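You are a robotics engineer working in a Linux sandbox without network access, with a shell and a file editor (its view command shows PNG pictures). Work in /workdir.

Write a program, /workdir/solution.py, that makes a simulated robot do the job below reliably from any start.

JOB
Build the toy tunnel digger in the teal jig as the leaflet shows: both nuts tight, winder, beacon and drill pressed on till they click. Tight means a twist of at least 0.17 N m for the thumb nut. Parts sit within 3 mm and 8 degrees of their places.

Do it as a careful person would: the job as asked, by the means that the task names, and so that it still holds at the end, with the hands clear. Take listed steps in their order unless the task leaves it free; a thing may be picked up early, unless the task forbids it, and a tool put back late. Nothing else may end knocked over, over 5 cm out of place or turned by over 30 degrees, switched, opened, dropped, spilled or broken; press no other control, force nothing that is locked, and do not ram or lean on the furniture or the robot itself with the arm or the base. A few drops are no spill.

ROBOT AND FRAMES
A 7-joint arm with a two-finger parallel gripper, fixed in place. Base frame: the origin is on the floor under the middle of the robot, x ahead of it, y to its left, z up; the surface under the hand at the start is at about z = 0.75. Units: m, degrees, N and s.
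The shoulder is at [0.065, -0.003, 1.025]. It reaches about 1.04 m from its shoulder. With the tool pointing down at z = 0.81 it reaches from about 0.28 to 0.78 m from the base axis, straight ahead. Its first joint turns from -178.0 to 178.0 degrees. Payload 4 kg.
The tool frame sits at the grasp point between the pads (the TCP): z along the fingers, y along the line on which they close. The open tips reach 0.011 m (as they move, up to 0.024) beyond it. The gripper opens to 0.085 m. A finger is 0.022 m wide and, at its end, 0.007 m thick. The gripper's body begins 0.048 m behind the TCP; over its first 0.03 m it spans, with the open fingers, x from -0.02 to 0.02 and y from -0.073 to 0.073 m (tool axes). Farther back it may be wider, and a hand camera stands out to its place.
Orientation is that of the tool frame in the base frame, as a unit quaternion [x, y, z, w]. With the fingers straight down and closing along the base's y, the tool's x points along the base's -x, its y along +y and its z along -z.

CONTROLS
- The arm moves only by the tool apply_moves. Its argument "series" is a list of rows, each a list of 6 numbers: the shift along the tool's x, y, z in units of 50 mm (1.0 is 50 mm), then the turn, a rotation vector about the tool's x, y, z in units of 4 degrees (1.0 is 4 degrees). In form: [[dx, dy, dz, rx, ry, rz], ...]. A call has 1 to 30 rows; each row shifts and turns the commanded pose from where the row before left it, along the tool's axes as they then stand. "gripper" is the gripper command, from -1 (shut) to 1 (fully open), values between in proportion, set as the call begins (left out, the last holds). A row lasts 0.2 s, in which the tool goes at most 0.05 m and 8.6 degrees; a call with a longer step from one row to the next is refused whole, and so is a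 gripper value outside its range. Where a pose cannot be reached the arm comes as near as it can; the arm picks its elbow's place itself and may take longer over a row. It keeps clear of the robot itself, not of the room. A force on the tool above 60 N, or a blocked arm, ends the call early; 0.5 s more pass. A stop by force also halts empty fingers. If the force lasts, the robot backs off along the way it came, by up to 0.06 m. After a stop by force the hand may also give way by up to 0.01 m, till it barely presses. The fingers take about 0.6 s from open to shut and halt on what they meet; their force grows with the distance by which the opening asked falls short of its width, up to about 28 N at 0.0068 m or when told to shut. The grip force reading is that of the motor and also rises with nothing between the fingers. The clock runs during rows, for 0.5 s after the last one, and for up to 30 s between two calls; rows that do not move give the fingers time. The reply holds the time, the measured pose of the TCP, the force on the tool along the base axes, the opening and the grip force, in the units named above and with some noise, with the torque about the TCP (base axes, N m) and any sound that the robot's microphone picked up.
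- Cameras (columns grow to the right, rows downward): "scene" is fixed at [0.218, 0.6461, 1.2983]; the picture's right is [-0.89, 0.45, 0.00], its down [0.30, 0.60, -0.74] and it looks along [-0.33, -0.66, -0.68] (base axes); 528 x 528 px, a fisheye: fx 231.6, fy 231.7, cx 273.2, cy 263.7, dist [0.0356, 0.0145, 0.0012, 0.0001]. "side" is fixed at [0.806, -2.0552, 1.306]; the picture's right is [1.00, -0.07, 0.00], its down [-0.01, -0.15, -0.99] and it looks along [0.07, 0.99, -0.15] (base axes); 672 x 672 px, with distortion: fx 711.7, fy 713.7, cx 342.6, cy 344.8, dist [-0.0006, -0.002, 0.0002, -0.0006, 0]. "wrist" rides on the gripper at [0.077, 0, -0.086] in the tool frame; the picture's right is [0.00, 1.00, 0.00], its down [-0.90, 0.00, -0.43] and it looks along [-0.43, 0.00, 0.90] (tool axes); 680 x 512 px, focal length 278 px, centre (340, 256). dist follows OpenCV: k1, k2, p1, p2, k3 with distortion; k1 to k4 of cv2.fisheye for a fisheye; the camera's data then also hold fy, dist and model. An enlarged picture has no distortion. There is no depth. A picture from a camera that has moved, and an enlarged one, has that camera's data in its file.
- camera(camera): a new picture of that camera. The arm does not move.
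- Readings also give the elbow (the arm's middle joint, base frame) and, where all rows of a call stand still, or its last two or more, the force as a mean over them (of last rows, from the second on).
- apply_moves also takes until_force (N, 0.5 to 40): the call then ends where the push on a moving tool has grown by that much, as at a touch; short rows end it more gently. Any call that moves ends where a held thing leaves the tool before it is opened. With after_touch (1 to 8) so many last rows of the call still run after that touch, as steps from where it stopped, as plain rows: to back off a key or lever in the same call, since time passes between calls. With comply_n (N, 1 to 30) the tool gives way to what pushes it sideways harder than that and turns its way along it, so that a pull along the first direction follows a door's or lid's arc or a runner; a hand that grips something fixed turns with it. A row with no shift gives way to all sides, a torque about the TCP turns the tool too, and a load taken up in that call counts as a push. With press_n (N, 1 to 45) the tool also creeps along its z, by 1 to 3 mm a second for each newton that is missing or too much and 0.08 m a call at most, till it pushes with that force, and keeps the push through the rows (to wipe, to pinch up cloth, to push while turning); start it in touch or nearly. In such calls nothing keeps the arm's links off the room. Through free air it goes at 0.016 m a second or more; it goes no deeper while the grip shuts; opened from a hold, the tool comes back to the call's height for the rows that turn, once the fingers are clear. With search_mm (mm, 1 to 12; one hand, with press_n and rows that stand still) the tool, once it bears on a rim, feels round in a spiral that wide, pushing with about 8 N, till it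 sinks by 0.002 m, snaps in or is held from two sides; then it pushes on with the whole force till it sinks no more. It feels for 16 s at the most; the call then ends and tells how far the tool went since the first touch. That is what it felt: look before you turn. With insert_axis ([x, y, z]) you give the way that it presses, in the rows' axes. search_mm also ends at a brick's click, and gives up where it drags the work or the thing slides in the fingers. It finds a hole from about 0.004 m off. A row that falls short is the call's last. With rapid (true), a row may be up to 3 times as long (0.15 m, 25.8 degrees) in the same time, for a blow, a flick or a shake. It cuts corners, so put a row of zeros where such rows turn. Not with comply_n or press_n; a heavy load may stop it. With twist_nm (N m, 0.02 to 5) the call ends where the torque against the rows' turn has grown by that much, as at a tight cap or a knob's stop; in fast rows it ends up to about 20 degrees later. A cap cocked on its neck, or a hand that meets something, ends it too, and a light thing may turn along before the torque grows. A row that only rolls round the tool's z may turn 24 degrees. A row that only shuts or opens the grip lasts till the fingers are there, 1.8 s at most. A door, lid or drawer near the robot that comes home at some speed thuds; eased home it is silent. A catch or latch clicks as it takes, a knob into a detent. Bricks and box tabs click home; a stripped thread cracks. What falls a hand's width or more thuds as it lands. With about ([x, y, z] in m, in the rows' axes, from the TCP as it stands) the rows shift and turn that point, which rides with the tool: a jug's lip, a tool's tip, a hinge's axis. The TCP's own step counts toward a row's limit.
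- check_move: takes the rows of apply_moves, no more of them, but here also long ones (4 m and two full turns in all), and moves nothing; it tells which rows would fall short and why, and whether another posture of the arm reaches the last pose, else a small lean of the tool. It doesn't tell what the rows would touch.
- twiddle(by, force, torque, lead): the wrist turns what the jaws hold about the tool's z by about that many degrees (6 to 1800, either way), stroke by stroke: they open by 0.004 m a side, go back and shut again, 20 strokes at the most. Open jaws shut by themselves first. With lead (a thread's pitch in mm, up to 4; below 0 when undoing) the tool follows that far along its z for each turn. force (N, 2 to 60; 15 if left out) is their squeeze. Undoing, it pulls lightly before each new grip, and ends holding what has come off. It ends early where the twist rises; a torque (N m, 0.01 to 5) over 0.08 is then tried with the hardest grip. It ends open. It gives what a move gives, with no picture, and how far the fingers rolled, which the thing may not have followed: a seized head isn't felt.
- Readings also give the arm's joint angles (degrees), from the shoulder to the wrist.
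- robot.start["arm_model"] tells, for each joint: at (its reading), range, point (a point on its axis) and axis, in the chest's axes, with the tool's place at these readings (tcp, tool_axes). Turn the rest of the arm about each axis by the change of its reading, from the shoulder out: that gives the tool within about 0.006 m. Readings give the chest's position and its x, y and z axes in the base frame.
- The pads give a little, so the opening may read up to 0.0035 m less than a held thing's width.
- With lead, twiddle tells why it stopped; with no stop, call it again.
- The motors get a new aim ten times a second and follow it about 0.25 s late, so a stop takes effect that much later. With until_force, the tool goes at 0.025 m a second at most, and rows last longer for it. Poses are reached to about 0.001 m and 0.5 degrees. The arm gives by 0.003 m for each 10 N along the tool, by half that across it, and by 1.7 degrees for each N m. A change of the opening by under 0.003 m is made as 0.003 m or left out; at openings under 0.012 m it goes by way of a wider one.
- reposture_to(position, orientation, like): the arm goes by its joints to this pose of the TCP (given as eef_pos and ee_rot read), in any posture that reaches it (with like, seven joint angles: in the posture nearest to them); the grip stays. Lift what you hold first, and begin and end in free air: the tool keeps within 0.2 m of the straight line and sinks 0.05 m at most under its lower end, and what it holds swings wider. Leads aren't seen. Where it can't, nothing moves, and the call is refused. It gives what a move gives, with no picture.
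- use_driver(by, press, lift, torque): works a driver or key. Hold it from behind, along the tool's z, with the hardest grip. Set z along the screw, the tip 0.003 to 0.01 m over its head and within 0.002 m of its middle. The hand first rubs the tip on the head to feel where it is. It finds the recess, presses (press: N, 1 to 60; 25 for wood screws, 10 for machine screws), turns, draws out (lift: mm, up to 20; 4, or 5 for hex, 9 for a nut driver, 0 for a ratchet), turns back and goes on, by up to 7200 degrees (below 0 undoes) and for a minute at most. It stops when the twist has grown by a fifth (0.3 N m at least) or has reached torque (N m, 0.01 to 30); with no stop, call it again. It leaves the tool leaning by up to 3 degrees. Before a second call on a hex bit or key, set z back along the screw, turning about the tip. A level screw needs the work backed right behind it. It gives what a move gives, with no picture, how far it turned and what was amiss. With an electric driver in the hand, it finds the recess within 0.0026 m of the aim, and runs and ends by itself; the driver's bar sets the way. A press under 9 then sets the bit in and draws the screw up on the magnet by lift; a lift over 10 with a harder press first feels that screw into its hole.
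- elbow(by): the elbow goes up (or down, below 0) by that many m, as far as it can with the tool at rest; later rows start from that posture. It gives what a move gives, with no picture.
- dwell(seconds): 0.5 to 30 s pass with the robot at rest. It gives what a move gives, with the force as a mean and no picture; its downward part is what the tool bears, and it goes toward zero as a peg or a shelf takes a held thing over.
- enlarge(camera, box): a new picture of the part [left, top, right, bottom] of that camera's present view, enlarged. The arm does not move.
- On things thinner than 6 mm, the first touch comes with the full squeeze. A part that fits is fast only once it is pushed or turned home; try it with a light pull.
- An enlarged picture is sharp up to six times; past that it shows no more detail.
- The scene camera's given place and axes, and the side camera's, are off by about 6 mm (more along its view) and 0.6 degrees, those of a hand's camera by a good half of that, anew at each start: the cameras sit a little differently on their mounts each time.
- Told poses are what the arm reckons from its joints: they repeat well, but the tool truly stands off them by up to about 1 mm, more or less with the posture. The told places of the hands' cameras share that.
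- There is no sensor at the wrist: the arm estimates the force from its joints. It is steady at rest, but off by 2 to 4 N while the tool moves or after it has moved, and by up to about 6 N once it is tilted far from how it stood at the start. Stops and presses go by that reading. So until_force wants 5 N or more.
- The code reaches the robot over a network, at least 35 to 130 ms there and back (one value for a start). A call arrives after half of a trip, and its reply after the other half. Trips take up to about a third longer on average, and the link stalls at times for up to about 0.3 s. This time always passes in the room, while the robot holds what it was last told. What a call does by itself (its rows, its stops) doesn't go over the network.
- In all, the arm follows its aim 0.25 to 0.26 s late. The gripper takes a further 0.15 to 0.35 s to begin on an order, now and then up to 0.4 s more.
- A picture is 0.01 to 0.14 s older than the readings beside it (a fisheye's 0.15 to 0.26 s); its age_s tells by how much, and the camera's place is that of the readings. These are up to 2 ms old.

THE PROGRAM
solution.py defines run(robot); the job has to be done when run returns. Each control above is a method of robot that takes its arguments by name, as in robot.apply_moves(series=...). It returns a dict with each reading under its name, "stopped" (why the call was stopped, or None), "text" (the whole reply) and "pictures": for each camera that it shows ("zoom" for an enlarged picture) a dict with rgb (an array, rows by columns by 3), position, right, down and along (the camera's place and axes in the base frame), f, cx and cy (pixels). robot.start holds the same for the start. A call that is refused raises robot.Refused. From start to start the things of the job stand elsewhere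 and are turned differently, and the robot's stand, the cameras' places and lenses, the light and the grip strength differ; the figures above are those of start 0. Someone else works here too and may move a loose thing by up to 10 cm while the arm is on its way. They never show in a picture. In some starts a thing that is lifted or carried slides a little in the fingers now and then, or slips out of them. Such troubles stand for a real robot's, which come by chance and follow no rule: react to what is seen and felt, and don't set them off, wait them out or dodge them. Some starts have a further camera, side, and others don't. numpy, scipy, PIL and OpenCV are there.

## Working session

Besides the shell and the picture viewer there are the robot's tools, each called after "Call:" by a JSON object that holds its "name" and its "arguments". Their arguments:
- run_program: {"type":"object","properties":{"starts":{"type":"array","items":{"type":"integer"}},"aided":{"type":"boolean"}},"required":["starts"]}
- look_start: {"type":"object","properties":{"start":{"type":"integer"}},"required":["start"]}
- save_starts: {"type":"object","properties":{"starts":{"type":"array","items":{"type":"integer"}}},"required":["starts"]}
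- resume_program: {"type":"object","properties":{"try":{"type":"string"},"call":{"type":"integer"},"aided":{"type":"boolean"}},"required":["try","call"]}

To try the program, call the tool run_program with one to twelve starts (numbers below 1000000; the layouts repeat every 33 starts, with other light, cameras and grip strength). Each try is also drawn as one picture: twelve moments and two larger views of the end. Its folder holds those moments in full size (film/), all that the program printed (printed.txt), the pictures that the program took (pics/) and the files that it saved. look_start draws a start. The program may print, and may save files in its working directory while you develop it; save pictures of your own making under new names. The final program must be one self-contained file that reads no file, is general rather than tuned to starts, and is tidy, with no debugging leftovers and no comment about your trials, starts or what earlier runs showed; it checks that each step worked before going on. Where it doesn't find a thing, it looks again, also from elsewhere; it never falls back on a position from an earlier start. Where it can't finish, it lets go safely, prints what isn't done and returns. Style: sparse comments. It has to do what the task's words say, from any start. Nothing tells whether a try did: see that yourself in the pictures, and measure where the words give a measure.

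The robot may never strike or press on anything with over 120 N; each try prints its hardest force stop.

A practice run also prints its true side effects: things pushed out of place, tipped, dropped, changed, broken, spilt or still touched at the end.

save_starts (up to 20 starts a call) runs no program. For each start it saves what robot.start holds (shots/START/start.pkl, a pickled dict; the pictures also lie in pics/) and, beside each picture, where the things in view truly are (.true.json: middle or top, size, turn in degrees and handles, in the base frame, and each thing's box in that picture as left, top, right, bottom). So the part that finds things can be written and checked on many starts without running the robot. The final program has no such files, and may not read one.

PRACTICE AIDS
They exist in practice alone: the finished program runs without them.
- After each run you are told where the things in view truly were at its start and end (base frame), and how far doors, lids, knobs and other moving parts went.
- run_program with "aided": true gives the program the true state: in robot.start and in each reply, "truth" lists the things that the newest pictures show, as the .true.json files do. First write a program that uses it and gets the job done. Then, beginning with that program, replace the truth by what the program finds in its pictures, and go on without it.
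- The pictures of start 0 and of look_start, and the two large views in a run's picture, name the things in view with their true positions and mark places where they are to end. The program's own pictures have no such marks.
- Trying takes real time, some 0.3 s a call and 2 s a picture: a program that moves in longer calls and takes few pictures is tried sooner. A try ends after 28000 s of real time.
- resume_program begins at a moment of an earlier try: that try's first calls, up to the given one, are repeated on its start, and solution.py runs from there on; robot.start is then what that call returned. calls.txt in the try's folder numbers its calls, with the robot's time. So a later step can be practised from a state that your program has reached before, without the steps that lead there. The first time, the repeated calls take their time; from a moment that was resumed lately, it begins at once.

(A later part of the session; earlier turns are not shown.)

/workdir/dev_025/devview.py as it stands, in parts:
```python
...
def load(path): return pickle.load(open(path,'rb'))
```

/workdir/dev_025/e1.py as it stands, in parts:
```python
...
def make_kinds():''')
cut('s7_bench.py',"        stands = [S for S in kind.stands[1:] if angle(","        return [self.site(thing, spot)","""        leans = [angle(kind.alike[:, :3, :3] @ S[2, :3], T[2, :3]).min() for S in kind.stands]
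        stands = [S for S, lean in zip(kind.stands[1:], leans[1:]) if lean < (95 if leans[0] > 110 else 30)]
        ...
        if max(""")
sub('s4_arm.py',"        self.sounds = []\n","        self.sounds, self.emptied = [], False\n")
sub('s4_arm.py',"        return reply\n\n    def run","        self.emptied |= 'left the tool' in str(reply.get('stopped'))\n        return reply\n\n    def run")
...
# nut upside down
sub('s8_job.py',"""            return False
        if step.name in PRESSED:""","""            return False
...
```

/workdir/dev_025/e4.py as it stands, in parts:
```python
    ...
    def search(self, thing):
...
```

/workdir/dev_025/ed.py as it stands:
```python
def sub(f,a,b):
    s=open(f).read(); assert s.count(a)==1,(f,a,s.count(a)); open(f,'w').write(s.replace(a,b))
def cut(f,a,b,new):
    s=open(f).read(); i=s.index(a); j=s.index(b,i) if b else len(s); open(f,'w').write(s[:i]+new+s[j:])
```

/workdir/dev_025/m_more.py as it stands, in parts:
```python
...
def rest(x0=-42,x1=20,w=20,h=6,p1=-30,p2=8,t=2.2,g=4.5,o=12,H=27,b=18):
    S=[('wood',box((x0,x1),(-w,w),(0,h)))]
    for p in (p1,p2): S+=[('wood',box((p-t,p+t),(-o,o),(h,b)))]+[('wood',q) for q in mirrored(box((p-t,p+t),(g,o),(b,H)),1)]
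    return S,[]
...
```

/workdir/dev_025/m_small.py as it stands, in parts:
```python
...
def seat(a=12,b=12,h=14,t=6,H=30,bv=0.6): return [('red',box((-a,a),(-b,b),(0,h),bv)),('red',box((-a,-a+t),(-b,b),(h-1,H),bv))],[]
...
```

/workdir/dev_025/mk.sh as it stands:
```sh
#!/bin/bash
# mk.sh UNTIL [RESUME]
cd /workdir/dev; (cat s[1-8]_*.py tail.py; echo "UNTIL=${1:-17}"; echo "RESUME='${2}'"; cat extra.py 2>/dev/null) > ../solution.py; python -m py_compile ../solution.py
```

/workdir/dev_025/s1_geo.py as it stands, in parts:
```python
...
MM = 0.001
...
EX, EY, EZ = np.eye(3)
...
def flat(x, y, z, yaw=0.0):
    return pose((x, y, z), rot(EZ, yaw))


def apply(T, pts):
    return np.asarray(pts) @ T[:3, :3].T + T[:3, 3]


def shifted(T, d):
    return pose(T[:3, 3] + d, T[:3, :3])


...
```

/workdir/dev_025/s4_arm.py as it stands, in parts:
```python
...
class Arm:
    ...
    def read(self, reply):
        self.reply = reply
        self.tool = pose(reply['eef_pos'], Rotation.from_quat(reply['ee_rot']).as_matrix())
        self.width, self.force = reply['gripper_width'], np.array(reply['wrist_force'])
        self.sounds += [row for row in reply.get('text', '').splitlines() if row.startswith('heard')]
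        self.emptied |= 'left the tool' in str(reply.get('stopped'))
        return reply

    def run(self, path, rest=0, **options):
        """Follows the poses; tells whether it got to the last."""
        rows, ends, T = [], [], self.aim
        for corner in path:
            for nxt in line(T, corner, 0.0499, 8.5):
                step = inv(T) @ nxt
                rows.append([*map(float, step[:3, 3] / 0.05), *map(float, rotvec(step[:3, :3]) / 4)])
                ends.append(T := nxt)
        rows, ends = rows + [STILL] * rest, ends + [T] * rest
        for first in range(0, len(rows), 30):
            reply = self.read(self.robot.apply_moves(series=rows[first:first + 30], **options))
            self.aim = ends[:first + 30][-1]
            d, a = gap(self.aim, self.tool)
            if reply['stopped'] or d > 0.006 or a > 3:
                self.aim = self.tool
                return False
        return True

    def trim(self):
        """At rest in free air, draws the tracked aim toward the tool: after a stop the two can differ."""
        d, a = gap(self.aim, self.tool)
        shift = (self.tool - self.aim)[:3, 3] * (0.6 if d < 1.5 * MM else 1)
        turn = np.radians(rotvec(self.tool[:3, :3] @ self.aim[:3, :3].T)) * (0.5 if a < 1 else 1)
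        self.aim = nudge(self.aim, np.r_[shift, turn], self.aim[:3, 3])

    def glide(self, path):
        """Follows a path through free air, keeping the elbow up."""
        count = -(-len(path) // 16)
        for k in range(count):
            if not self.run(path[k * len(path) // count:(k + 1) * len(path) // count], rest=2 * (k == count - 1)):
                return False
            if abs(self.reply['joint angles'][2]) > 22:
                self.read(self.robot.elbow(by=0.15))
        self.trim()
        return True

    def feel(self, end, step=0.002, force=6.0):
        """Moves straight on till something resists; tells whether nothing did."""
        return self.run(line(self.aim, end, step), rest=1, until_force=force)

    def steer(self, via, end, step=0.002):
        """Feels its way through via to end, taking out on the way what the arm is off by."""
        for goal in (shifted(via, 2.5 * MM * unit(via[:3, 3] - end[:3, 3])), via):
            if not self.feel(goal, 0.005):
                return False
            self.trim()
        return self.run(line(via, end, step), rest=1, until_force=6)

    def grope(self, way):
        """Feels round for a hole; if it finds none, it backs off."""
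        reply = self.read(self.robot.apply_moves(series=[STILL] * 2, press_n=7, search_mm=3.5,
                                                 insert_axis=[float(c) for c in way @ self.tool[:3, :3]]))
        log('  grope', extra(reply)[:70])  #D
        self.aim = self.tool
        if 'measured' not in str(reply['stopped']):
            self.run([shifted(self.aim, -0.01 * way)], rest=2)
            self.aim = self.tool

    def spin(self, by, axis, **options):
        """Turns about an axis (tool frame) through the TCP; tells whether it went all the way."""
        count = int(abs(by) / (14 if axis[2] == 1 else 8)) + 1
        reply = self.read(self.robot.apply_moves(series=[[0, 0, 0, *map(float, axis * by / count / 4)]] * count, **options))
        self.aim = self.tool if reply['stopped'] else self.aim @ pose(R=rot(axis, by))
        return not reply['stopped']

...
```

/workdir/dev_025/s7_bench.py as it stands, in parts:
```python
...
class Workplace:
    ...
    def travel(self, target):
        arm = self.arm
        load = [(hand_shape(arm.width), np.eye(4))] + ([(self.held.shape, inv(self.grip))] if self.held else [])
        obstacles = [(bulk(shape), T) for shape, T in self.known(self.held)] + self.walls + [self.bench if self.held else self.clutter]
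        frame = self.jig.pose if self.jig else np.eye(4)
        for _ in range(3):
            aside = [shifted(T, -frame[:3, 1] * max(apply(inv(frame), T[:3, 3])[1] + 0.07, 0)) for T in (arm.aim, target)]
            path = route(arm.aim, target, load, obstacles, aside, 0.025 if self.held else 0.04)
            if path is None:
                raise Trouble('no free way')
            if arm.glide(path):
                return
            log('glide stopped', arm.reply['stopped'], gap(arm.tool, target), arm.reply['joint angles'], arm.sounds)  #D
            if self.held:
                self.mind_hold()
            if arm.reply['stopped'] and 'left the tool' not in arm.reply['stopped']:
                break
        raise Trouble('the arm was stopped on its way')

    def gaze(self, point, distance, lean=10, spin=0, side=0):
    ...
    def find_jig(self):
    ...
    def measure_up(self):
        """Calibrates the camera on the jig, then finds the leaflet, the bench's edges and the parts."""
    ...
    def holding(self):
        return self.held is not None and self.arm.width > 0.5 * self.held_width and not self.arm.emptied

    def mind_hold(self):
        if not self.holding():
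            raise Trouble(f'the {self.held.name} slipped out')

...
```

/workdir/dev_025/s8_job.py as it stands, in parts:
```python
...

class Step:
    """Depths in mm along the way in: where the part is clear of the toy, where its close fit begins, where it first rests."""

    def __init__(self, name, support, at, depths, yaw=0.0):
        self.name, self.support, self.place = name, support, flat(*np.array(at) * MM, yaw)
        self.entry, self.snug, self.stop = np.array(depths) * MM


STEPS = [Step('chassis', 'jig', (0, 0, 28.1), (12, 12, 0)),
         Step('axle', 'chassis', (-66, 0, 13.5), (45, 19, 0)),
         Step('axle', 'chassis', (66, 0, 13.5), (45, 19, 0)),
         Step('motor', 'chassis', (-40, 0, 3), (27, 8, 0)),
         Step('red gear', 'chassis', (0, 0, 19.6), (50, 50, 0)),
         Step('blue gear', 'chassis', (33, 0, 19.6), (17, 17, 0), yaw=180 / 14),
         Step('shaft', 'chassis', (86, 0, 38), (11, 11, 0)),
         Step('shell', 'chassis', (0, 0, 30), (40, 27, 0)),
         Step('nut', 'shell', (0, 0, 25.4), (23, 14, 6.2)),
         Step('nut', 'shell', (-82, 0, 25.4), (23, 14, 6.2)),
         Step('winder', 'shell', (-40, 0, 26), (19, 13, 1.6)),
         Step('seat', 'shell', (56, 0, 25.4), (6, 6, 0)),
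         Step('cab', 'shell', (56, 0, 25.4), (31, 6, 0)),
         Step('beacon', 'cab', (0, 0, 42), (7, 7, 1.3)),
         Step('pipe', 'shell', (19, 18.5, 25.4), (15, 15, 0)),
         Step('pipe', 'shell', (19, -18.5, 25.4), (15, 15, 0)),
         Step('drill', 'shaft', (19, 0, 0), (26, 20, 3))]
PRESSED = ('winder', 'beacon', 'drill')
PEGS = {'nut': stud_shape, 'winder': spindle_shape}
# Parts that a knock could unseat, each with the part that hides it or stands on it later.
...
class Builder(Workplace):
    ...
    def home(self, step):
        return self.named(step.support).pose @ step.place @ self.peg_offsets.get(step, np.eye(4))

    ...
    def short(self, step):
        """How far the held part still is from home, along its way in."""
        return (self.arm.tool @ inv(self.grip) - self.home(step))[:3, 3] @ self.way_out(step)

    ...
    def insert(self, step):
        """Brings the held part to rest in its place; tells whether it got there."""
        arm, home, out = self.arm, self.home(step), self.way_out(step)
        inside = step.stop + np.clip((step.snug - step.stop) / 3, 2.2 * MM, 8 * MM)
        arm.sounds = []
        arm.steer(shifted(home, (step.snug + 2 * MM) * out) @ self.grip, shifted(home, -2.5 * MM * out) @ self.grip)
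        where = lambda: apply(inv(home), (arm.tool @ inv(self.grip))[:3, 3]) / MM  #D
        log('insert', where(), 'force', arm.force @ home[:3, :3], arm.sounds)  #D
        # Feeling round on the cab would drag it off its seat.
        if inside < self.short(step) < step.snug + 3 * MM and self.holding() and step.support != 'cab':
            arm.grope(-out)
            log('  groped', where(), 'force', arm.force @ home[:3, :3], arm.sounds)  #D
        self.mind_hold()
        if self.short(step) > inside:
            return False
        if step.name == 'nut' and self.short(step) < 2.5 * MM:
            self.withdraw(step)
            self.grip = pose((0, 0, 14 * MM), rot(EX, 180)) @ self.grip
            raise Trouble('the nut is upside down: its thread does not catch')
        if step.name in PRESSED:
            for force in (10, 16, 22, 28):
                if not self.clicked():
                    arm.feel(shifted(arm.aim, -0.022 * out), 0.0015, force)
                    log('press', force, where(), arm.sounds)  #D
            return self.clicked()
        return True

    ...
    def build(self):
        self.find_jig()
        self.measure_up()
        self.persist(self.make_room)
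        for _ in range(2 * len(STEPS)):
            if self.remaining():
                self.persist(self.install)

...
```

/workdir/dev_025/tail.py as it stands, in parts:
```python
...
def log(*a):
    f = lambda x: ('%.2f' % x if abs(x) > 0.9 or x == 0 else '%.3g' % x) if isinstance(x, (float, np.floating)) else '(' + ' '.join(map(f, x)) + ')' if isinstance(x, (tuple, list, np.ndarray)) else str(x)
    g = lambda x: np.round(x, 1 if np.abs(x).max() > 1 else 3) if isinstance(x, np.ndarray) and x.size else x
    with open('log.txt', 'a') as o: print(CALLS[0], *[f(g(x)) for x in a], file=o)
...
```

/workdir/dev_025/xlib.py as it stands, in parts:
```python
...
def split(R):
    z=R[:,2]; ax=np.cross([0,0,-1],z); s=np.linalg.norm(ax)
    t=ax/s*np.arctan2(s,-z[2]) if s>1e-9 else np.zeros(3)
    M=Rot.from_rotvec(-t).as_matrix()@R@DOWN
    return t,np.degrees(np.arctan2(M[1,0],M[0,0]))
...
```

```bash
cd /workdir/dev && cat > t27.py <<'EOF'
import glob,re,sys,ast
for d in sorted(sum([glob.glob(f'../runs/{r}_*') for r in sys.argv[1:]],[])):
    L=open(d+'/log.txt').read().split('\n'); R=open(d+'/replies.txt').read().split('\n'); step=None
    for i,l in enumerate(L):
        if '=== step' in l: step=l.split('step ')[1].split(' clock')[0]
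        if ' grope ' in l:
            k=int(l.split()[0]); r=next(x for x in R if x.startswith(f'{k} ')); p=next(x for x in R if x.startswith(f'{k-1} '))
            z=lambda x: float(re.search(r"'eef_pos': \[[^,]*, [^,]*, ([^\]]*)",x).group(1)); t=lambda x: float(re.search(r"'clock': ([\d.]*)",x).group(1))
            went=re.search(r"first touch': (\[[^\]]*\])",r)
            print(d[8:],step.ljust(9),L[i-1].split('insert')[1].split('force')[0],'->',L[i+1].split('groped')[1].split('force')[0],f'dz {1000*(z(r)-z(p)):.1f} t {t(r)-t(p):.0f}',went and [round(1000*x,1) for x in ast.literal_eval(went.group(1))],l.split('grope')[1][18:45])
EOF
python t27.py 024 025; python - <<'EOF'
import pickle,glob,numpy as np
for s in range(33):
    d=pickle.load(open(f'/workdir/shots/{s}/start.pkl','rb')); j=d['joint angles']
    if abs(j[2])>15 or abs(j[6])>135: print(s,d['eef_pos'],j)
EOF
```

```text
024_start17 10 winder  (0.2 0.8 11.60)  ->  (2.10 -1.70 6.00)  dz -10.6 t 18 [-0.1, -1.1, -0.2] 
024_start17 10 winder  (-0.9 0.2 12.10)  ->  (3.40 0.8 1.00)  dz -11.1 t 9 [3.4, -3.3, -10.8]  it sank and bears again, o
024_start18 3 motor    (0.00 0.00 5.90)  ->  (-1.90 0.1 -0.1)  dz -6.0 t 4 [-0.9, 0.8, -6.1]  it sank and bears again, o
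024_start18 9 nut      (-0.1 0.6 13.20)  ->  (-0.9 -5.90 8.70)  dz -7.7 t 18 [-3.1, -2.0, -0.9] 
024_start18 10 winder  (-0.3 -0.2 12.70)  ->  (4.80 0.1 1.70)  dz -11.0 t 9 [3.5, -3.8, -10.7]  it sank and bears again, o
024_start18 11 seat    (-0.3 0.3 4.90)  ->  (-3.00 1.50 -1.10)  dz -6.0 t 5 [-0.8, 2.9, -6.0]  it sank and bears again, o
024_start18 12 cab     (0.2 0.7 4.10)  ->  (-0.9 -2.60 -2.00)  dz -6.1 t 6 [-3.2, -2.6, -5.8]  it sank and bears again, o
024_start21 6 shaft    (1.20 0.7 3.70)  ->  (-2.40 -3.30 -5.40)  dz -11.0 t 9 [-4.2, -0.7, -10.4]  it sank and bears again, o
024_start21 11 seat    (0.1 0.7 5.50)  ->  (-2.40 -0.2 4.90)  dz -5.0 t 18 [-1.8, 1.5, 0.0] 
024_start25 10 winder  (-0.3 0.2 10.20)  ->  (1.80 -1.80 3.60)  dz -10.9 t 18 [-1.1, -1.6, -0.4] 
024_start27 9 nut      (0.3 0.3 11.90)  ->  (-1.40 1.10 12.10)  dz -7.2 t 18 [0.5, 1.2, -0.9] 
024_start27 10 winder  (0.2 0.2 12.50)  ->  (-0.7 0.2 18.40)  dz -0.3 t 17 [0.4, 0.3, -0.2] 
024_start27 11 seat    (0.5 1.00 6.30)  ->  (-0.2 -1.90 0.2)  dz -6.1 t 4 [-2.0, -1.5, -5.8]  it sank and bears again, o
024_start27 13 beacon  (0.4 0.3 9.50)  ->  (2.70 -3.20 8.70)  dz -6.5 t 17 [-0.3, -1.2, -5.9] 
024_start27 13 beacon  (-0.3 0.8 5.90)  ->  (0.8 -1.90 11.20)  dz -1.1 t 17 [-0.8, -1.9, -0.4] 
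024_start27 13 beacon  (0.3 0.2 5.90)  ->  (-2.60 0.5 10.80)  dz -0.6 t 17 [-0.5, 1.3, -0.4] 
024_start27 13 beacon  (0.6 1.20 5.70)  ->  (1.90 -0.5 10.90)  dz -0.4 t 17 [0.6, -0.4, 0.0] 
024_start27 13 beacon  (0.3 1.00 6.30)  ->  (-1.60 -0.2 11.30)  dz -0.7 t 17 [-0.7, -0.1, -0.2] 
024_start27 13 beacon  (0.00 1.20 6.10)  ->  (1.00 0.7 11.00)  dz -0.8 t 17 [0.5, 0.6, -0.2] 
024_start27 13 beacon  (0.3 0.8 6.00)  ->  (1.30 -0.8 10.40)  dz -0.5 t 17 [0.5, 0.1, -0.1] 
024_start27 13 beacon  (-0.1 0.1 6.00)  ->  (-1.90 -0.5 10.70)  dz -0.4 t 17 [-0.3, -0.5, 0.0] 
024_start27 13 beacon  (0.4 0.7 5.70)  ->  (1.10 -3.00 10.50)  dz -0.7 t 17 [0.0, -1.5, -0.3] 
024_start27 13 beacon  (-0.3 0.1 4.90)  ->  (-0.1 -1.50 9.50)  dz -0.7 t 17 [-0.6, -1.4, -0.5] 
024_start27 13 beacon  (-0.4 1.10 5.30)  ->  (-2.10 0.5 9.50)  dz -0.9 t 17 [-0.5, -0.3, -0.3] 
024_start27 13 beacon  (0.2 -0.3 4.80)  ->  (-0.2 -2.60 10.20)  dz -0.2 t 17 [-0.8, -1.7, -0.1] 
024_start27 13 beacon  (-0.2 -0.2 5.70)  ->  (1.50 -2.50 10.90)  dz -0.6 t 17 [-0.5, -1.7, -0.1] 
024_start27 13 beacon  (0.3 1.20 6.40)  ->  (-2.60 0.4 11.00)  dz -0.9 t 17 [0.2, 0.7, -0.2] 
024_start27 13 beacon  (-0.1 0.00 5.50)  ->  (-2.00 1.40 8.20)  dz -2.6 t 17 [1.1, 0.9, 0.3] 
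024_start27 13 beacon  (0.4 0.3 5.60)  ->  (-0.7 0.8 10.70)  dz -0.5 t 17 [0.4, 1.1, 0.0] 
024_start27 13 beacon  (0.4 1.00 5.50)  ->  (1.50 -0.2 10.60)  dz -0.5 t 17 [0.2, 0.0, -0.1] 
024_start27 13 beacon  (-0.1 1.00 5.40)  ->  (0.7 -2.50 10.50)  dz -0.4 t 17 [0.2, -1.5, -0.3] 
024_start27 13 beacon  (0.6 0.1 5.70)  ->  (1.90 -2.00 10.80)  dz -0.7 t 17 [-0.2, -1.1, -0.2] 
024_start27 13 beacon  (-0.00 0.6 6.00)  ->  (-3.60 1.00 10.60)  dz -0.5 t 17 [-0.7, 1.0, 0.1] 
024_start27 13 beacon  (-0.00 1.30 6.00)  ->  (0.9 -2.30 10.60)  dz -0.4 t 17 [-0.1, -1.7, -0.2] 
024_start27 13 beacon  (-0.4 0.4 5.80)  ->  (0.1 -2.80 10.60)  dz -0.5 t 17 [-0.2, -1.2, -0.2] 
024_start27 13 beacon  (0.7 0.7 5.90)  ->  (-1.30 1.50 10.90)  dz -0.2 t 17 [0.4, 1.6, 0.0] 
024_start27 13 beacon  (-0.3 0.6 5.70)  ->  (-1.10 0.2 10.80)  dz -0.5 t 17 [0.1, 0.6, 0.2] 
024_start27 13 beacon  (-0.1 0.8 5.80)  ->  (-1.00 1.10 11.20)  dz -0.7 t 17 [0.1, 0.9, -0.2] 
024_start27 13 beacon  (0.1 0.4 5.70)  ->  (-1.70 0.8 10.90)  dz -0.2 t 17 [0.2, 0.7, 0.1] 
024_start27 13 beacon  (-0.2 1.10 5.70)  ->  (-0.4 0.4 10.80)  dz -0.3 t 17 [-0.3, 0.1, 0.0] 
024_start29 10 winder  (-0.3 0.1 11.20)  ->  (3.20 -0.9 0.3)  dz -10.9 t 5 [-3.3, -1.6, -10.7]  it sank and bears again, o
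024_start30 10 winder  (0.7 0.3 13.00)  ->  (3.10 0.1 2.00)  dz -11.0 t 5 [1.5, -2.6, -10.8]  it sank and bears again, o
024_start30 11 seat    (-0.00 0.00 5.10)  ->  (-1.50 -0.6 -0.8)  dz -5.9 t 4 [-1.9, 0.6, -5.9]  it sank and bears again, o
024_start5 11 seat    (-0.2 0.4 5.50)  ->  (1.50 -2.20 -0.6)  dz -6.1 t 4 [-0.7, -2.9, -5.8]  it sank and bears again, o
024_start5 12 cab     (-0.2 0.3 4.40)  ->  (-2.00 -2.30 -1.40)  dz -5.8 t 6 [-3.7, -1.1, -5.7]  it sank and bears again, o
025_start12 9 nut      (-0.1 -0.5 11.20)  ->  (-1.50 0.6 7.30)  dz -7.0 t 18 [1.1, 2.1, -1.2] 
025_start12 11 seat    (-0.4 0.6 4.70)  ->  (2.50 -1.90 -1.30)  dz -6.0 t 5 [0.0, -3.9, -5.9]  it sank and bears again, o
025_start18 3 motor    (0.1 -0.1 6.10)  ->  (-1.50 0.4 -0.5)  dz -6.7 t 4 [-0.6, 0.9, -6.5]  it sank and bears again, o
025_start27 8 nut      (-0.2 0.3 10.80)  ->  (-3.10 -1.50 7.10)  dz -7.2 t 18 [-1.2, -0.1, -2.0] 
025_start27 9 nut      (0.3 -0.2 11.00)  ->  (1.10 0.6 9.00)  dz -6.5 t 18 [0.6, 0.8, -1.0] 
025_start28 8 nut      (-0.6 0.3 11.80)  ->  (1.50 -0.1 4.50)  dz -7.4 t 4 [1.1, -1.9, -7.1]  it sank and bears again, o
025_start28 11 seat    (-0.2 0.4 5.30)  ->  (1.60 0.3 -0.9)  dz -6.2 t 5 [1.6, -1.2, -5.9]  it sank and bears again, o
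025_start32 3 motor    (-0.2 -0.9 7.00)  ->  (-0.9 -0.6 5.40)  dz -6.9 t 18 [1.4, 0.1, 0.0] 
025_start32 3 motor    (0.3 -0.3 6.80)  ->  (-0.132 0.084 0.297)  dz -6.5 t 3 [0.3, -0.4, -6.4]  it sank and bears again, o
025_start36 9 nut      (-0.7 -0.9 9.80)  ->  (-2.40 -3.30 6.50)  dz -6.0 t 18 [-3.0, -0.8, -1.1] 
025_start36 11 seat    (-0.2 0.9 5.30)  ->  (-2.40 0.3 -0.7)  dz -6.0 t 4 [-2.1, 1.6, -6.0]  it sank and bears again, o
025_start49 9 nut      (-0.6 0.4 12.50)  ->  (-1.70 -1.00 11.00)  dz -7.7 t 18 [-0.1, 0.9, -0.5] 
025_start56 11 seat    (0.8 -0.00 5.10)  ->  (-1.90 0.8 -0.9)  dz -6.0 t 4 [-1.7, 2.6, -6.0]  it sank and bears again, o
2 [0.4558, 0.0609, 1.1025] [-39.6, 34.8, -88.1, 81.0, 35.1, 96.3, 136.4]
4 [0.4963, 0.0505, 1.0649] [-31.2, 29.3, -62.5, 80.1, 25.8, 85.8, 150.0]
5 [0.4119, 0.3205, 1.0926] [41.4, 22.6, -1.1, 69.5, 0.4, 87.8, 137.5]
6 [0.3977, 0.2396, 1.0664] [16.9, 16.2, -24.7, 85.3, 6.8, 80.0, 138.2]
8 [0.4191, 0.325, 1.0168] [41.2, 25.3, -1.1, 79.2, 0.5, 75.4, 137.7]
9 [0.4005, 0.2258, 1.084] [13.8, 15.2, -26.2, 83.5, 6.7, 82.9, 140.0]
11 [0.5368, -0.0866, 1.0342] [14.8, 27.9, 41.5, 77.8, -18.3, 81.0, -153.8]
15 [0.4272, 0.1615, 1.0136] [-8.7, 20.0, -44.0, 94.5, 14.5, 71.4, 141.7]
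16 [0.4593, 0.291, 1.0552] [30.4, 26.0, -9.2, 71.4, 4.0, 82.7, 140.8]
19 [0.4509, 0.3036, 1.0598] [34.3, 25.9, -5.7, 70.6, 2.5, 83.6, 140.4]
20 [0.4478, -0.2541, 1.0325] [-17.0, 22.6, 24.6, 82.1, -9.4, 77.3, -138.0]
21 [0.3911, 0.2972, 1.0257] [35.8, 20.2, -8.5, 85.8, 3.0, 74.2, 135.5]
26 [0.5149, 0.1649, 1.0127] [-4.4, 30.9, -40.7, 78.8, 20.1, 77.5, 143.5]
27 [0.452, -0.086, 1.0426] [13.3, 14.3, 33.5, 92.6, -8.1, 75.4, -158.7]
32 [-0.026, 0.3753, 1.1014] [87.3, 10.8, -19.2, 84.9, 3.6, 84.8, 73.6]
```

```bash
cd /workdir/dev && for d in ../runs/025_* ../runs/024_*; do sed -n '/=== step 11/,/=== step 12/p' $d/log.txt | grep -E " (plan|hold|support|insert|groped|placed|inspect) " | awk -v d=${d: -11} '
$2=="plan"{p=$3=="seat"? "c"$5" t"$10" r"$12:p}
$2=="inspect"{i=$4}
$2=="hold"{h=$3" "$4" "$5" "$6" "$7 ($NF=="SLID"?" SLID":"")}
$2=="support"{s=$6" "$7}
$2=="insert"{printf "%s %s i%s | h %s | s %s | ins %s %s %s",d,p,i,h,s,$3,$4,$5}
$2=="groped"{printf " G %s %s",$3,$4}
$2=="placed"{print " | pl",$4,$7,$8,$10}'; done
```

```text
025_start12 c0.00 t0.00 r-88.58 i(0.91 | h 0.699 (-0.228 0.424 -0.024) 0.2 | s (-0.052 0.005 | ins (-0.4 0.6 4.70) G (2.50 -1.90 | pl 0.469 (0.695 -0.495 0.12
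025_start18 c0.00 t0.00 r79.02 i(0.92 | h 0.654 (-2.10 -0.4 -0.00) 0.7 SLID | s (-0.001 0.003 | ins (-0.748 0.207 -0.547) | pl 0.767 (0.035 0.284 0.16
025_start28 c0.00 t0.00 r-14.69 i(0.82 | h 0.705 (-1.10 -0.2 -0.00) -0.3 | s (0.001 -0.002 | ins (-0.2 0.4 5.30) G (1.60 0.3 | pl 0.375 (0.91 0.75 0.00698
025_start32 c0.00 t0.00 r-48.94 i(0.87 | h 0.574 (0.815 -0.302 -0.009) -0.2 | s (0.001 -0.008 | ins (0.329 0.154 -0.564) | pl 0.423 (-0.506 0.025 0.0457
025_start36 c0.00 t0.00 r-5.52 i(0.95 | h 0.825 (-1.40 -0.5 -0.00) 1.20 | s (-0.004 -0.001 | ins (-0.2 0.9 5.30) G (-2.40 0.3 | pl 0.778 (-0.501 0.492 0.156
025_start38 c0.00 t0.00 r-23.54 i(0.89 | h 0.647 (-1.40 0.3 -0.00) -0.3 | s (0.002 -0.02 | ins (0.4 0.7 -1.10) | pl 0.438 (-0.223 0.73 -0.0348
025_start42 c0.00 t0.00 r-40.93 i(0.83 | h 0.711 (-0.827 0.551 0.006) -0.2 | s (-0.055 -0.017 | ins (-0.053 0.393 -0.14) | pl 0.478 (-0.598 0.376 -0.587
025_start44 c0.3 t0.00 r-26.76 i(0.92 | h 0.572 (-1.70 0.4 -0.00) -0.8 SLID | s (-0.00 -0.001 | ins (0.828 -0.329 -0.91) | pl 0.78 (0.803 0.35 -0.229
025_start49 c0.6 t12.00 r50.96 i(0.72 | h 0.73 (0.481 0.09 0.119) -1.00 | s (-0.003 -0.001 | ins (0.752 0.381 0.813) | pl 0.653 (0.66 0.172 0.077
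025_start56 c0.00 t0.00 r56.61 i(0.94 | h 0.844 (-0.252 -0.072 -0.017) 2.20 | s (-0.013 0.003 | ins (0.8 -0.00 5.10) G (-1.90 0.8 | pl 0.795 (-0.34 0.819 -0.253
024_start17 c0.00 t0.00 r17.98 i(0.84 | h 0.823 (-0.208 0.272 0.007) -1.40 | s (0.002 0.002 | ins (0.458 0.237 0.94) | pl 0.78 (0.38 0.04 -0.0347
024_start18 c0.00 t0.00 r78.81 i(0.91 | h 0.643 (-1.80 -0.6 -0.00) 0.3 SLID | s (-0.003 -0.00 | ins (-0.3 0.3 4.90) G (-3.00 1.50 | pl 0.774 (-0.307 0.629 0.194
024_start21 c0.00 t0.00 r84.12 i(0.81 | h 0.844 (0.447 0.206 0.016) -1.50 | s (0.003 -0.00 | ins (0.1 0.7 5.50) G (-2.40 -0.2024_start21 c0.00 t0.00 r84.12 i(0.81 | h 0.881 (-0.141 -0.079 -0.002) -0.3 | s (-0.007 0.00 | ins (-0.012 0.436 0.555) | pl 0.764 (-0.028 0.276 -0.406
024_start24 c0.00 t0.00 r30.70 i(0.79 | h 0.648 (-0.255 0.621 0.008) -0.6 | s (-0.006 -0.006 | ins (-0.123 -0.14 0.052) | pl 0.43 (-0.579 0.048 -0.426
024_start25 c0.00 t0.00 r-45.13 i(0.89 | h 0.804 (-0.335 -0.061 -0.003) 0.1 | s (0.00 0.001 | ins (-0.323 0.775 -0.472) | pl 0.777 (0.181 0.706 -0.0356
024_start27 c0.00 t0.00 r-16.15 i(0.82 | h 0.819 (-0.072 0.351 0.009) -1.20 | s (-0.003 0.00 | ins (0.5 1.00 6.30) G (-0.2 -1.90 | pl 0.765 (-0.424 -0.474 -0.011
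024_start29 c0.00 t0.00 r37.12 i(0.88 | h 0.38 (1.70 0.2 0.00) -1.20 | s (-0.006 -0.003 | ins (-0.4 0.3 1.30) | pl 0.406 (0.087 0.596 0.134
024_start30 c0.00 t0.00 r-28.70 i(0.96 | h 0.891 (-0.465 0.171 -0.009) 0.7 | s (0.004 -0.003 | ins (-0.00 0.00 5.10) G (-1.50 -0.6 | pl 0.79 (-0.626 -0.443 -0.223
/024_start5 c0.00 t0.00 r-23.92 i(0.89 | h 0.646 (-0.288 -0.498 0.003) -0.5 | s (-0.001 0.002 | ins (-0.2 0.4 5.50) G (1.50 -2.20 | pl 0.479 (0.078 -0.469 0.98
```

```bash
cd /workdir/dev && grep -h " elbow {" ../runs/025_*/replies.txt | wc -l; grep -h " elbow {" ../runs/025_*/replies.txt | sed 's/"clock: .*//' | cut -c1-520 | sed -n '1p;10p;30p'; grep -h " elbow {" ../runs/02[45]_*/replies.txt | grep -o "'stopped': [^,]*" | sort | uniq -c; grep -h "out of reach" ../runs/025_start{12,18,27,28,32,36,38,42,44,49,56}/replies.txt | sed 's/"clock: .*//' | grep -o "^[0-9]* \|'joint angles': [^]]*\|as far as the arm can': [^}]*degrees" | paste - - - | cut -c1-250 | head -40; cat ../runs/024_start32/log.txt | head -12 | cut -c1-150
```

```text
156
4 elbow {'by': 0.15} {'stopped': None, 'clock': 10.1, 'eef_pos': [0.5946, 0.2115, 1.1367], 'ee_rot': [0.97, 0.186, 0.153, -0.029], 'wrist_force': [1.1, -1.5, -1.0], 'torque': [0.04, -0.01, -0.02], 'gripper_width': 0.0853, 'grasp_force': 0.0, 'joint angles': [36.5, 23.9, 25.9, 63.9, -12.9, 76.6, 8.6], 'elbow': [0.2019, 0.0981, 1.4081], 'out of reach, approached as far as the arm can': 'row 1'} 'clock: 10.1\neef_pos: [0.5946, 0.2115, 1.1367]\nee_rot: [0.97, 0.186, 0.153, -0.029]\nwrist_force: [1.1, -1.5, -1.0]\ntorqu
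471 elbow {'by': 0.15} {'stopped': None, 'clock': 869.6, 'eef_pos': [0.4774, 0.4788, 0.9102], 'ee_rot': [0.385, 0.917, 0.04, -0.097], 'wrist_force': [2.1, -0.9, -0.4], 'torque': [0.1, 0.27, -0.12], 'gripper_width': 0.044, 'grasp_force': 39.6, 'joint angles': [36.6, 52.6, -16.7, 51.9, 1.1, 76.3, 87.4], 'elbow': [0.3313, 0.1938, 1.282], 'out of reach, approached as far as the arm can': 'row 1'} 'clock: 869.6\neef_pos: [0.4774, 0.4788, 0.9102]\nee_rot: [0.385, 0.917, 0.04, -0.097]\nwrist_force: [2.1, -0.9, -0.4]\ntorq
199 elbow {'by': 0.15} {'stopped': None, 'clock': 361.4, 'eef_pos': [0.5152, 0.172, 0.8552], 'ee_rot': [0.945, 0.16, 0.181, 0.219], 'wrist_force': [-0.9, -0.6, 0.3], 'torque': [0.07, -0.2, -0.05], 'gripper_width': 0.0, 'grasp_force': 25.8, 'joint angles': [51.6, 36.0, 15.9, 108.2, 40.0, 37.7, -52.1], 'elbow': [0.2191, 0.191, 1.3638], 'out of reach, approached as far as the arm can': 'row 1'} 'clock: 361.4\neef_pos: [0.5152, 0.172, 0.8552]\nee_rot: [0.945, 0.16, 0.181, 0.219]\nwrist_force: [-0.9, -0.6, 0.3]\ntorque:
    283 'stopped': None
4 	'joint angles': [36.5, 23.9, 25.9, 63.9, -12.9, 76.6, 8.6	26 
'joint angles': [64.1, 51.9, 21.2, 42.3, -16.4, 87.7, -86.1	39 	'joint angles': [38.5, 45.5, 13.8, 65.8, -5.8, 69.2, -48.0
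41 	'joint angles': [17.5, 59.7, 16.7, 48.2, -2.3, 71.9, -83.4	68 
'joint angles': [67.3, 51.1, -14.5, 60.9, 12.0, 69.2, 56.2	176 	'joint angles': [39.4, 69.1, 12.2, 33.1, 11.2, 69.2, -70.1
186 	'joint angles': [36.2, 54.3, -15.3, 55.2, -12.4, 71.7, 93.5	441 
'joint angles': [24.1, 49.0, 12.5, 72.5, -10.9, 59.6, -80.8	451 	'joint angles': [42.4, 53.8, -17.3, 52.7, 14.4, 75.4, 78.0
471 	'joint angles': [36.6, 52.6, -16.7, 51.9, 1.1, 76.3, 87.4	546 
'joint angles': [45.7, 57.4, 24.2, 56.7, -30.5, 73.2, -66.8	549 	'joint angles': [43.9, 49.7, 15.0, 71.4, -20.5, 63.2, -68.5
26 	'joint angles': [63.3, 49.1, 8.3, 47.7, -6.2, 75.6, -90.1	38 
'joint angles': [44.4, 43.3, -15.8, 82.7, 3.6, 32.9, 18.7	40 	'joint angles': [8.2, 37.5, -20.2, 87.4, -10.3, 42.4, 59.1
85 	'joint angles': [69.3, 61.7, -23.2, 44.9, 3.6, 64.9, 58.0	187 
'joint angles': [57.6, 53.8, -18.6, 75.8, -10.5, 42.9, 74.5	204 	'joint angles': [59.9, 66.4, 13.2, 22.4, -12.0, 91.7, -99.8
238 	'joint angles': [53.9, 67.1, -22.1, 22.5, 20.3, 91.9, 73.0	342 
'joint angles': [50.9, 56.3, 14.2, 58.2, -7.1, 55.7, -25.0	547 	'joint angles': [44.0, 57.4, 24.7, 55.1, -9.6, 68.6, -78.4
659 	'joint angles': [53.1, 41.8, 15.6, 85.0, 23.5, 55.8, -30.2	671 
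'joint angles': [53.3, 60.7, -12.8, 31.6, 11.2, 88.3, 75.9	690 	'joint angles': [45.7, 65.1, 17.2, 37.5, -24.8, 80.7, -77.3
26 	'joint angles': [40.6, 36.4, 16.3, 71.1, -10.0, 73.7, -86.2	49 
'joint angles': [45.8, 34.6, -14.0, 94.9, 10.3, 51.7, 55.9	59 	'joint angles': [45.1, 43.8, 16.6, 70.7, -12.6, 67.1, -73.0
70 	'joint angles': [54.4, 38.3, -20.3, 88.9, 14.9, 55.4, 40.7	182 
'joint angles': [26.3, 47.4, 21.6, 78.5, -18.9, 57.8, -75.8	199 	'joint angles': [51.6, 36.0, 15.9, 108.2, 40.0, 37.7, -52.1
223 	'joint angles': [19.2, 42.1, -19.5, 75.7, 14.3, 64.7, 95.2	347 
'joint angles': [69.6, 50.9, 21.7, 65.8, 1.4, 79.3, -68.8	349 	'joint angles': [70.4, 74.5, 15.6, 35.6, 14.3, 104.6, -137.1
362 	'joint angles': [42.9, 68.3, -16.2, 54.9, -11.8, 94.1, -36.3	370 
'joint angles': [54.1, 38.1, -12.9, 89.5, 0.4, 59.8, 37.0	380 	'joint angles': [49.4, 41.2, -11.7, 96.6, -6.5, 41.5, 125.2
382 	'joint angles': [32.3, 69.8, -15.0, 61.4, -30.3, 85.3, 135.3	391 
'joint angles': [76.2, 42.4, 20.7, 88.7, -17.6, 52.0, 10.3	400 	'joint angles': [46.9, 36.9, 15.5, 83.0, -10.7, 61.7, 18.7
417 	'joint angles': [70.4, 50.9, 23.9, 66.2, -0.6, 79.2, -67.6	419 
'joint angles': [73.0, 75.2, 25.2, 36.0, 6.7, 104.0, -134.3	423 	'joint angles': [75.7, 68.9, 17.5, 49.9, 16.9, 92.9, -133.4
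442 	'joint angles': [45.7, 67.4, -9.0, 55.1, -17.1, 95.1, -32.8	450 
'joint angles': [50.2, 38.9, -18.6, 89.6, 4.2, 59.4, 33.5	460 	'joint angles': [33.3, 70.0, -12.7, 60.9, -32.1, 86.4, 136.4
469 	'joint angles': [78.0, 43.0, 23.9, 88.5, -20.2, 53.1, 12.3	478 
'joint angles': [48.5, 36.8, 18.1, 83.1, -12.4, 61.7, 20.1	495 	'joint angles': [70.0, 50.1, 24.8, 67.3, -2.5, 78.3, -62.4
497 	'joint angles': [73.1, 74.8, 24.9, 36.7, 7.0, 103.4, -134.1	501 
'joint angles': [68.7, 75.1, 10.1, 33.9, 18.5, 106.5, -139.9	526 	'joint angles': [45.1, 67.8, -10.5, 54.6, -16.1, 95.4, -33.4
534 	'joint angles': [50.7, 38.7, -19.5, 92.1, 7.2, 55.7, 30.3	544 
'joint angles': [31.6, 70.4, -16.9, 60.9, -28.8, 85.2, 134.6	553 	'joint angles': [73.6, 42.0, 16.5, 88.6, -14.1, 51.4, 7.7
578 	'joint angles': [67.7, 50.4, 18.1, 65.9, 3.6, 79.5, -70.5	580 
'joint angles': [69.4, 74.1, 10.8, 36.3, 18.5, 104.6, -139.2	602 	'joint angles': [45.4, 67.4, -9.9, 55.6, -16.4, 94.4, -33.2
610 	'joint angles': [50.8, 38.9, -20.2, 91.9, 8.6, 56.1, 29.3	620 
'joint angles': [50.2, 41.5, -10.5, 95.9, -7.6, 42.3, 126.0	638 	'joint angles': [47.4, 36.9, 16.4, 83.1, -11.2, 61.6, 18.9
2 jig (0.317 0.483 0.749) -45.19 (0.499 1786)
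3 glide stopped None (0.603 78.44) (84.80 4.80 -16.70 89.00 1.00 66.80 -1.20) ()
4 glide stopped None (0.583 75.94) (106.40 2.90 9.30 90.40 -2.00 67.90 1.20) ()
5 glide stopped None (0.583 75.45) (106.30 3.00 9.30 90.40 -1.80 67.90 0.7) ()
5 Traceback (most recent call last):
  File "solution.py", line 1875, in run
    w.find_jig(); w.measure_up()
                  ~~~~~~~~~~~~^^
  File "solution.py", line 1282, in measure_up
    views = self.sweep()
  File "solution.py", line 1275, in sweep
    if self.gaze(apply(self.jig.pose, (u, 0.01, 0)), 0.5):
```

```bash
cd /workdir/dev && cat > e10.py <<'EOF'
from ed import *
f='s4_arm.py'
cut(f,"    def glide(self, path):","    def feel(",'''    def raise_elbow(self, slack):
        if abs(self.reply['joint angles'][2]) > slack:
            self.read(self.robot.elbow(by=0.25))

    def unwind(self):
        """Turns the last joint to the middle of its range, which lets the elbow come up."""
        self.spin(self.reply['joint angles'][6], EZ)
        self.raise_elbow(8)

    def glide(self, path):
        """Follows a path through free air, keeping the elbow up."""
        count = -(-len(path) // 16)
        for k in range(count):
            if not self.run(path[k * len(path) // count:(k + 1) * len(path) // count], rest=2 * (k == count - 1)):
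                return False
            self.raise_elbow(22)
        self.trim()
        return True

''')
cut(f,'''        """Feels round for a hole;''',"        reply = self.read",'''        """Presses along a way and feels round for a hole."""
''')
sub(f,"self.run([shifted(self.aim, -0.01 * way)], rest=2)","self.run([shifted(self.aim, -2.5 * MM * way)], rest=2)")
f='s7_bench.py'
sub(f,"""            if arm.reply['stopped'] and 'left the tool' not in arm.reply['stopped']:
                break
""","""            if arm.reply['stopped'] and 'left the tool' not in arm.reply['stopped']:
                break
            arm.raise_elbow(8)
""")
f='s8_job.py'
cut(f,"class Step:","PRESSED =",'''class Step:
    """Heights in mm along the way in. entry: the part is clear of the toy; snug: its close fit begins;
    caught: it can no longer miss its place; stop: it first comes to rest."""

    def __init__(self, name, support, at, heights, yaw=0.0):
        self.name, self.support, self.place = name, support, flat(*np.array(at) * MM, yaw)
        self.entry, self.snug, self.caught, self.stop = np.array(heights) * MM


STEPS = [Step('chassis', 'jig', (0, 0, 28.1), (12, 12, 4, 0)),
         Step('axle', 'chassis', (-66, 0, 13.5), (45, 19, 6.5, 0)),
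         Step('axle', 'chassis', (66, 0, 13.5), (45, 19, 6.5, 0)),
         Step('motor', 'chassis', (-40, 0, 3), (27, 8, 2.7, 0)),
         Step('red gear', 'chassis', (0, 0, 19.6), (50, 50, 8, 0)),
         Step('blue gear', 'chassis', (33, 0, 19.6), (17, 17, 5.7, 0), yaw=180 / 14),
         Step('shaft', 'chassis', (86, 0, 38), (11, 11, 3.7, 0)),
         Step('shell', 'chassis', (0, 0, 30), (40, 27, 8, 0)),
         Step('nut', 'shell', (0, 0, 25.4), (23, 14, 10.5, 6.2)),
         Step('nut', 'shell', (-82, 0, 25.4), (23, 14, 10.5, 6.2)),
         Step('winder', 'shell', (-40, 0, 26), (19, 13, 7, 1.6)),
         Step('seat', 'shell', (56, 0, 25.4), (6, 6, 2.2, 0)),
         Step('cab', 'shell', (56, 0, 25.4), (31, 6, 2.2, 0)),
         Step('beacon', 'cab', (0, 0, 42), (7, 7, 3.5, 1.3)),
         Step('pipe', 'shell', (19, 18.5, 25.4), (15, 15, 8, 0)),
         Step('pipe', 'shell', (19, -18.5, 25.4), (15, 15, 8, 0)),
         Step('drill', 'shaft', (19, 0, 0), (26, 20, 9, 3))]
''')
cut(f,"        inside = step.stop + np.clip","        if step.name == 'nut' and self.short",'''        end = shifted(home, -2.5 * MM * out) @ self.grip

        def held_up(height):
            return height < self.short(step) < step.snug + 3 * MM and self.holding()
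        arm.sounds = []
        arm.steer(shifted(home, (step.snug + 2 * MM) * out) @ self.grip, end)
        where = lambda: apply(inv(home), (arm.tool @ inv(self.grip))[:3, 3]) / MM  #D
        log('insert', where(), 'force', arm.force @ home[:3, :3], arm.sounds)  #D
        for force in (7, 9):
            if held_up(step.stop + 2.2 * MM):
                arm.feel(end, 0.0015, force)
                log('  pushed', where(), 'force', arm.force @ home[:3, :3], arm.sounds)  #D
        # Feeling round on the cab would drag it off its seat.
        if held_up(step.caught) and step.support != 'cab':
            arm.grope(-out)
            log('  groped', where(), 'force', arm.force @ home[:3, :3], arm.sounds)  #D
        self.mind_hold()
        if self.short(step) > step.caught:
            return False
''')
sub(f,"""        self.find_jig()
        self.measure_up()
""","""        self.arm.unwind()
        self.find_jig()
        self.measure_up()
""")
sub('tail.py',"w.find_jig(); w.measure_up()","w.arm.unwind(); log('unwound', w.arm.reply['joint angles']); w.find_jig(); w.measure_up()")
EOF
python e10.py; ./mk.sh 0; grep -n "short(step) < 2.5" -A4 s8_job.py; grep -h "too high\|found " ../runs/025_start{28,38,42,49}/log.txt | grep gear | cut -c1-100
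```

```text
190:        if step.name == 'nut' and self.short(step) < 2.5 * MM:
191-            self.withdraw(step)
192-            self.grip = pose((0, 0, 14 * MM), rot(EX, 180)) @ self.grip
193-            raise Trouble('the nut is upside down: its thread does not catch')
194-        if step.name in PRESSED:
28 found red gear (0.13 0.13) (-0.265 -0.196)
28 found blue gear (0.12 0.12) (-0.319 -0.18)
28 found red gear (0.17 0.17) (-0.258 -0.196)
28 found blue gear (0.25 0.25) (-0.079 -0.191)
29 found red gear (0.19 0.19) (-0.303 -0.184)
29 found blue gear (0.21 0.21) (-0.058 -0.202)
33 found red gear (0.25 0.24) (-0.262 -0.19)
33 found blue gear (0.19 0.19) (-0.172 -0.179)
```

```bash
cd /workdir/dev && cat > t28.py <<'EOF'
import glob,re,sys,numpy as np,collections
rows=collections.defaultdict(list)
for d in sorted(sum([glob.glob(f'../runs/{r}_*') for r in sys.argv[1:]],[])):
    if d.endswith('025_start27'): continue
    for l in open(d+'/log.txt'):
        if '=== step' in l: step=l.split('step ')[1].split(' clock')[0]
        m=re.match(r'\d+ toy (\w+) (\S+) (\S+) (\d+)',l)
        if m: rows[step].append((max(float(m[2]),float(m[3])),int(m[4]),d[8:]))
for k,v in rows.items():
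    v.sort(); print(k.ljust(12),len(v),'median %.2f'%v[len(v)//2][0],v[:3],'mincount',min(x[1] for x in v))
EOF
python t28.py 024 025
```

```text
0 chassis    42 median 0.74 [(0.549, 550, '025_start49'), (0.557, 284, '024_start29'), (0.608, 178, '025_start36')] mincount 178
1 axle       42 median 0.56 [(0.499, 890, '025_start28'), (0.502, 888, '024_start28'), (0.509, 847, '025_start56')] mincount 631
2 axle       42 median 0.65 [(0.566, 635, '024_start29'), (0.587, 710, '025_start38'), (0.595, 702, '025_start12')] mincount 621
3 motor      41 median 0.63 [(0.532, 877, '025_start49'), (0.546, 787, '025_start12'), (0.56, 740, '025_start38')] mincount 341
4 red gear   40 median 0.74 [(0.62, 420, '024_start18'), (0.636, 772, '024_start27'), (0.639, 621, '025_start32')] mincount 179
5 blue gear  38 median 0.75 [(0.618, 828, '025_start44'), (0.671, 531, '024_start27'), (0.675, 536, '025_start44')] mincount 293
6 shaft      40 median 0.62 [(0.339, 12, '024_start27'), (0.514, 109, '025_start49'), (0.526, 587, '024_start18')] mincount 12
7 shell      57 median 0.50 [(0.0, 0, '024_start17'), (0.0, 0, '024_start18'), (0.0, 0, '024_start21')] mincount 0
8 nut        62 median 0.76 [(0.398, 315, '024_start17'), (0.464, 264, '024_start17'), (0.475, 267, '025_start56')] mincount 175
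9 nut        73 median 0.84 [(0.721, 232, '024_start18'), (0.735, 244, '024_start18'), (0.738, 278, '025_start28')] mincount 188
10 winder    50 median 0.80 [(0.629, 181, '025_start38'), (0.667, 167, '024_start29'), (0.676, 176, '025_start49')] mincount 88
11 seat      39 median 0.72 [(0.641, 325, '025_start42'), (0.661, 214, '025_start36'), (0.663, 293, '024_start18')] mincount 201
12 cab       39 median 0.70 [(0.502, 290, '024_start18'), (0.574, 393, '024_start18'), (0.587, 383, '025_start18')] mincount 81
13 beacon    76 median 0.71 [(0.506, 130, '024_start27'), (0.531, 238, '024_start27'), (0.544, 270, '025_start18')] mincount 50
14 pipe      36 median 0.77 [(0.639, 171, '024_start18'), (0.642, 174, '025_start18'), (0.659, 155, '024_start18')] mincount 82
15 pipe      36 median 0.70 [(0.609, 94, '025_start12'), (0.623, 100, '024_start17'), (0.632, 97, '025_start28')] mincount 83
16 drill     47 median 0.76 [(0.474, 108, '025_start18'), (0.477, 130, '025_start42'), (0.524, 126, '025_start38')] mincount 69
```

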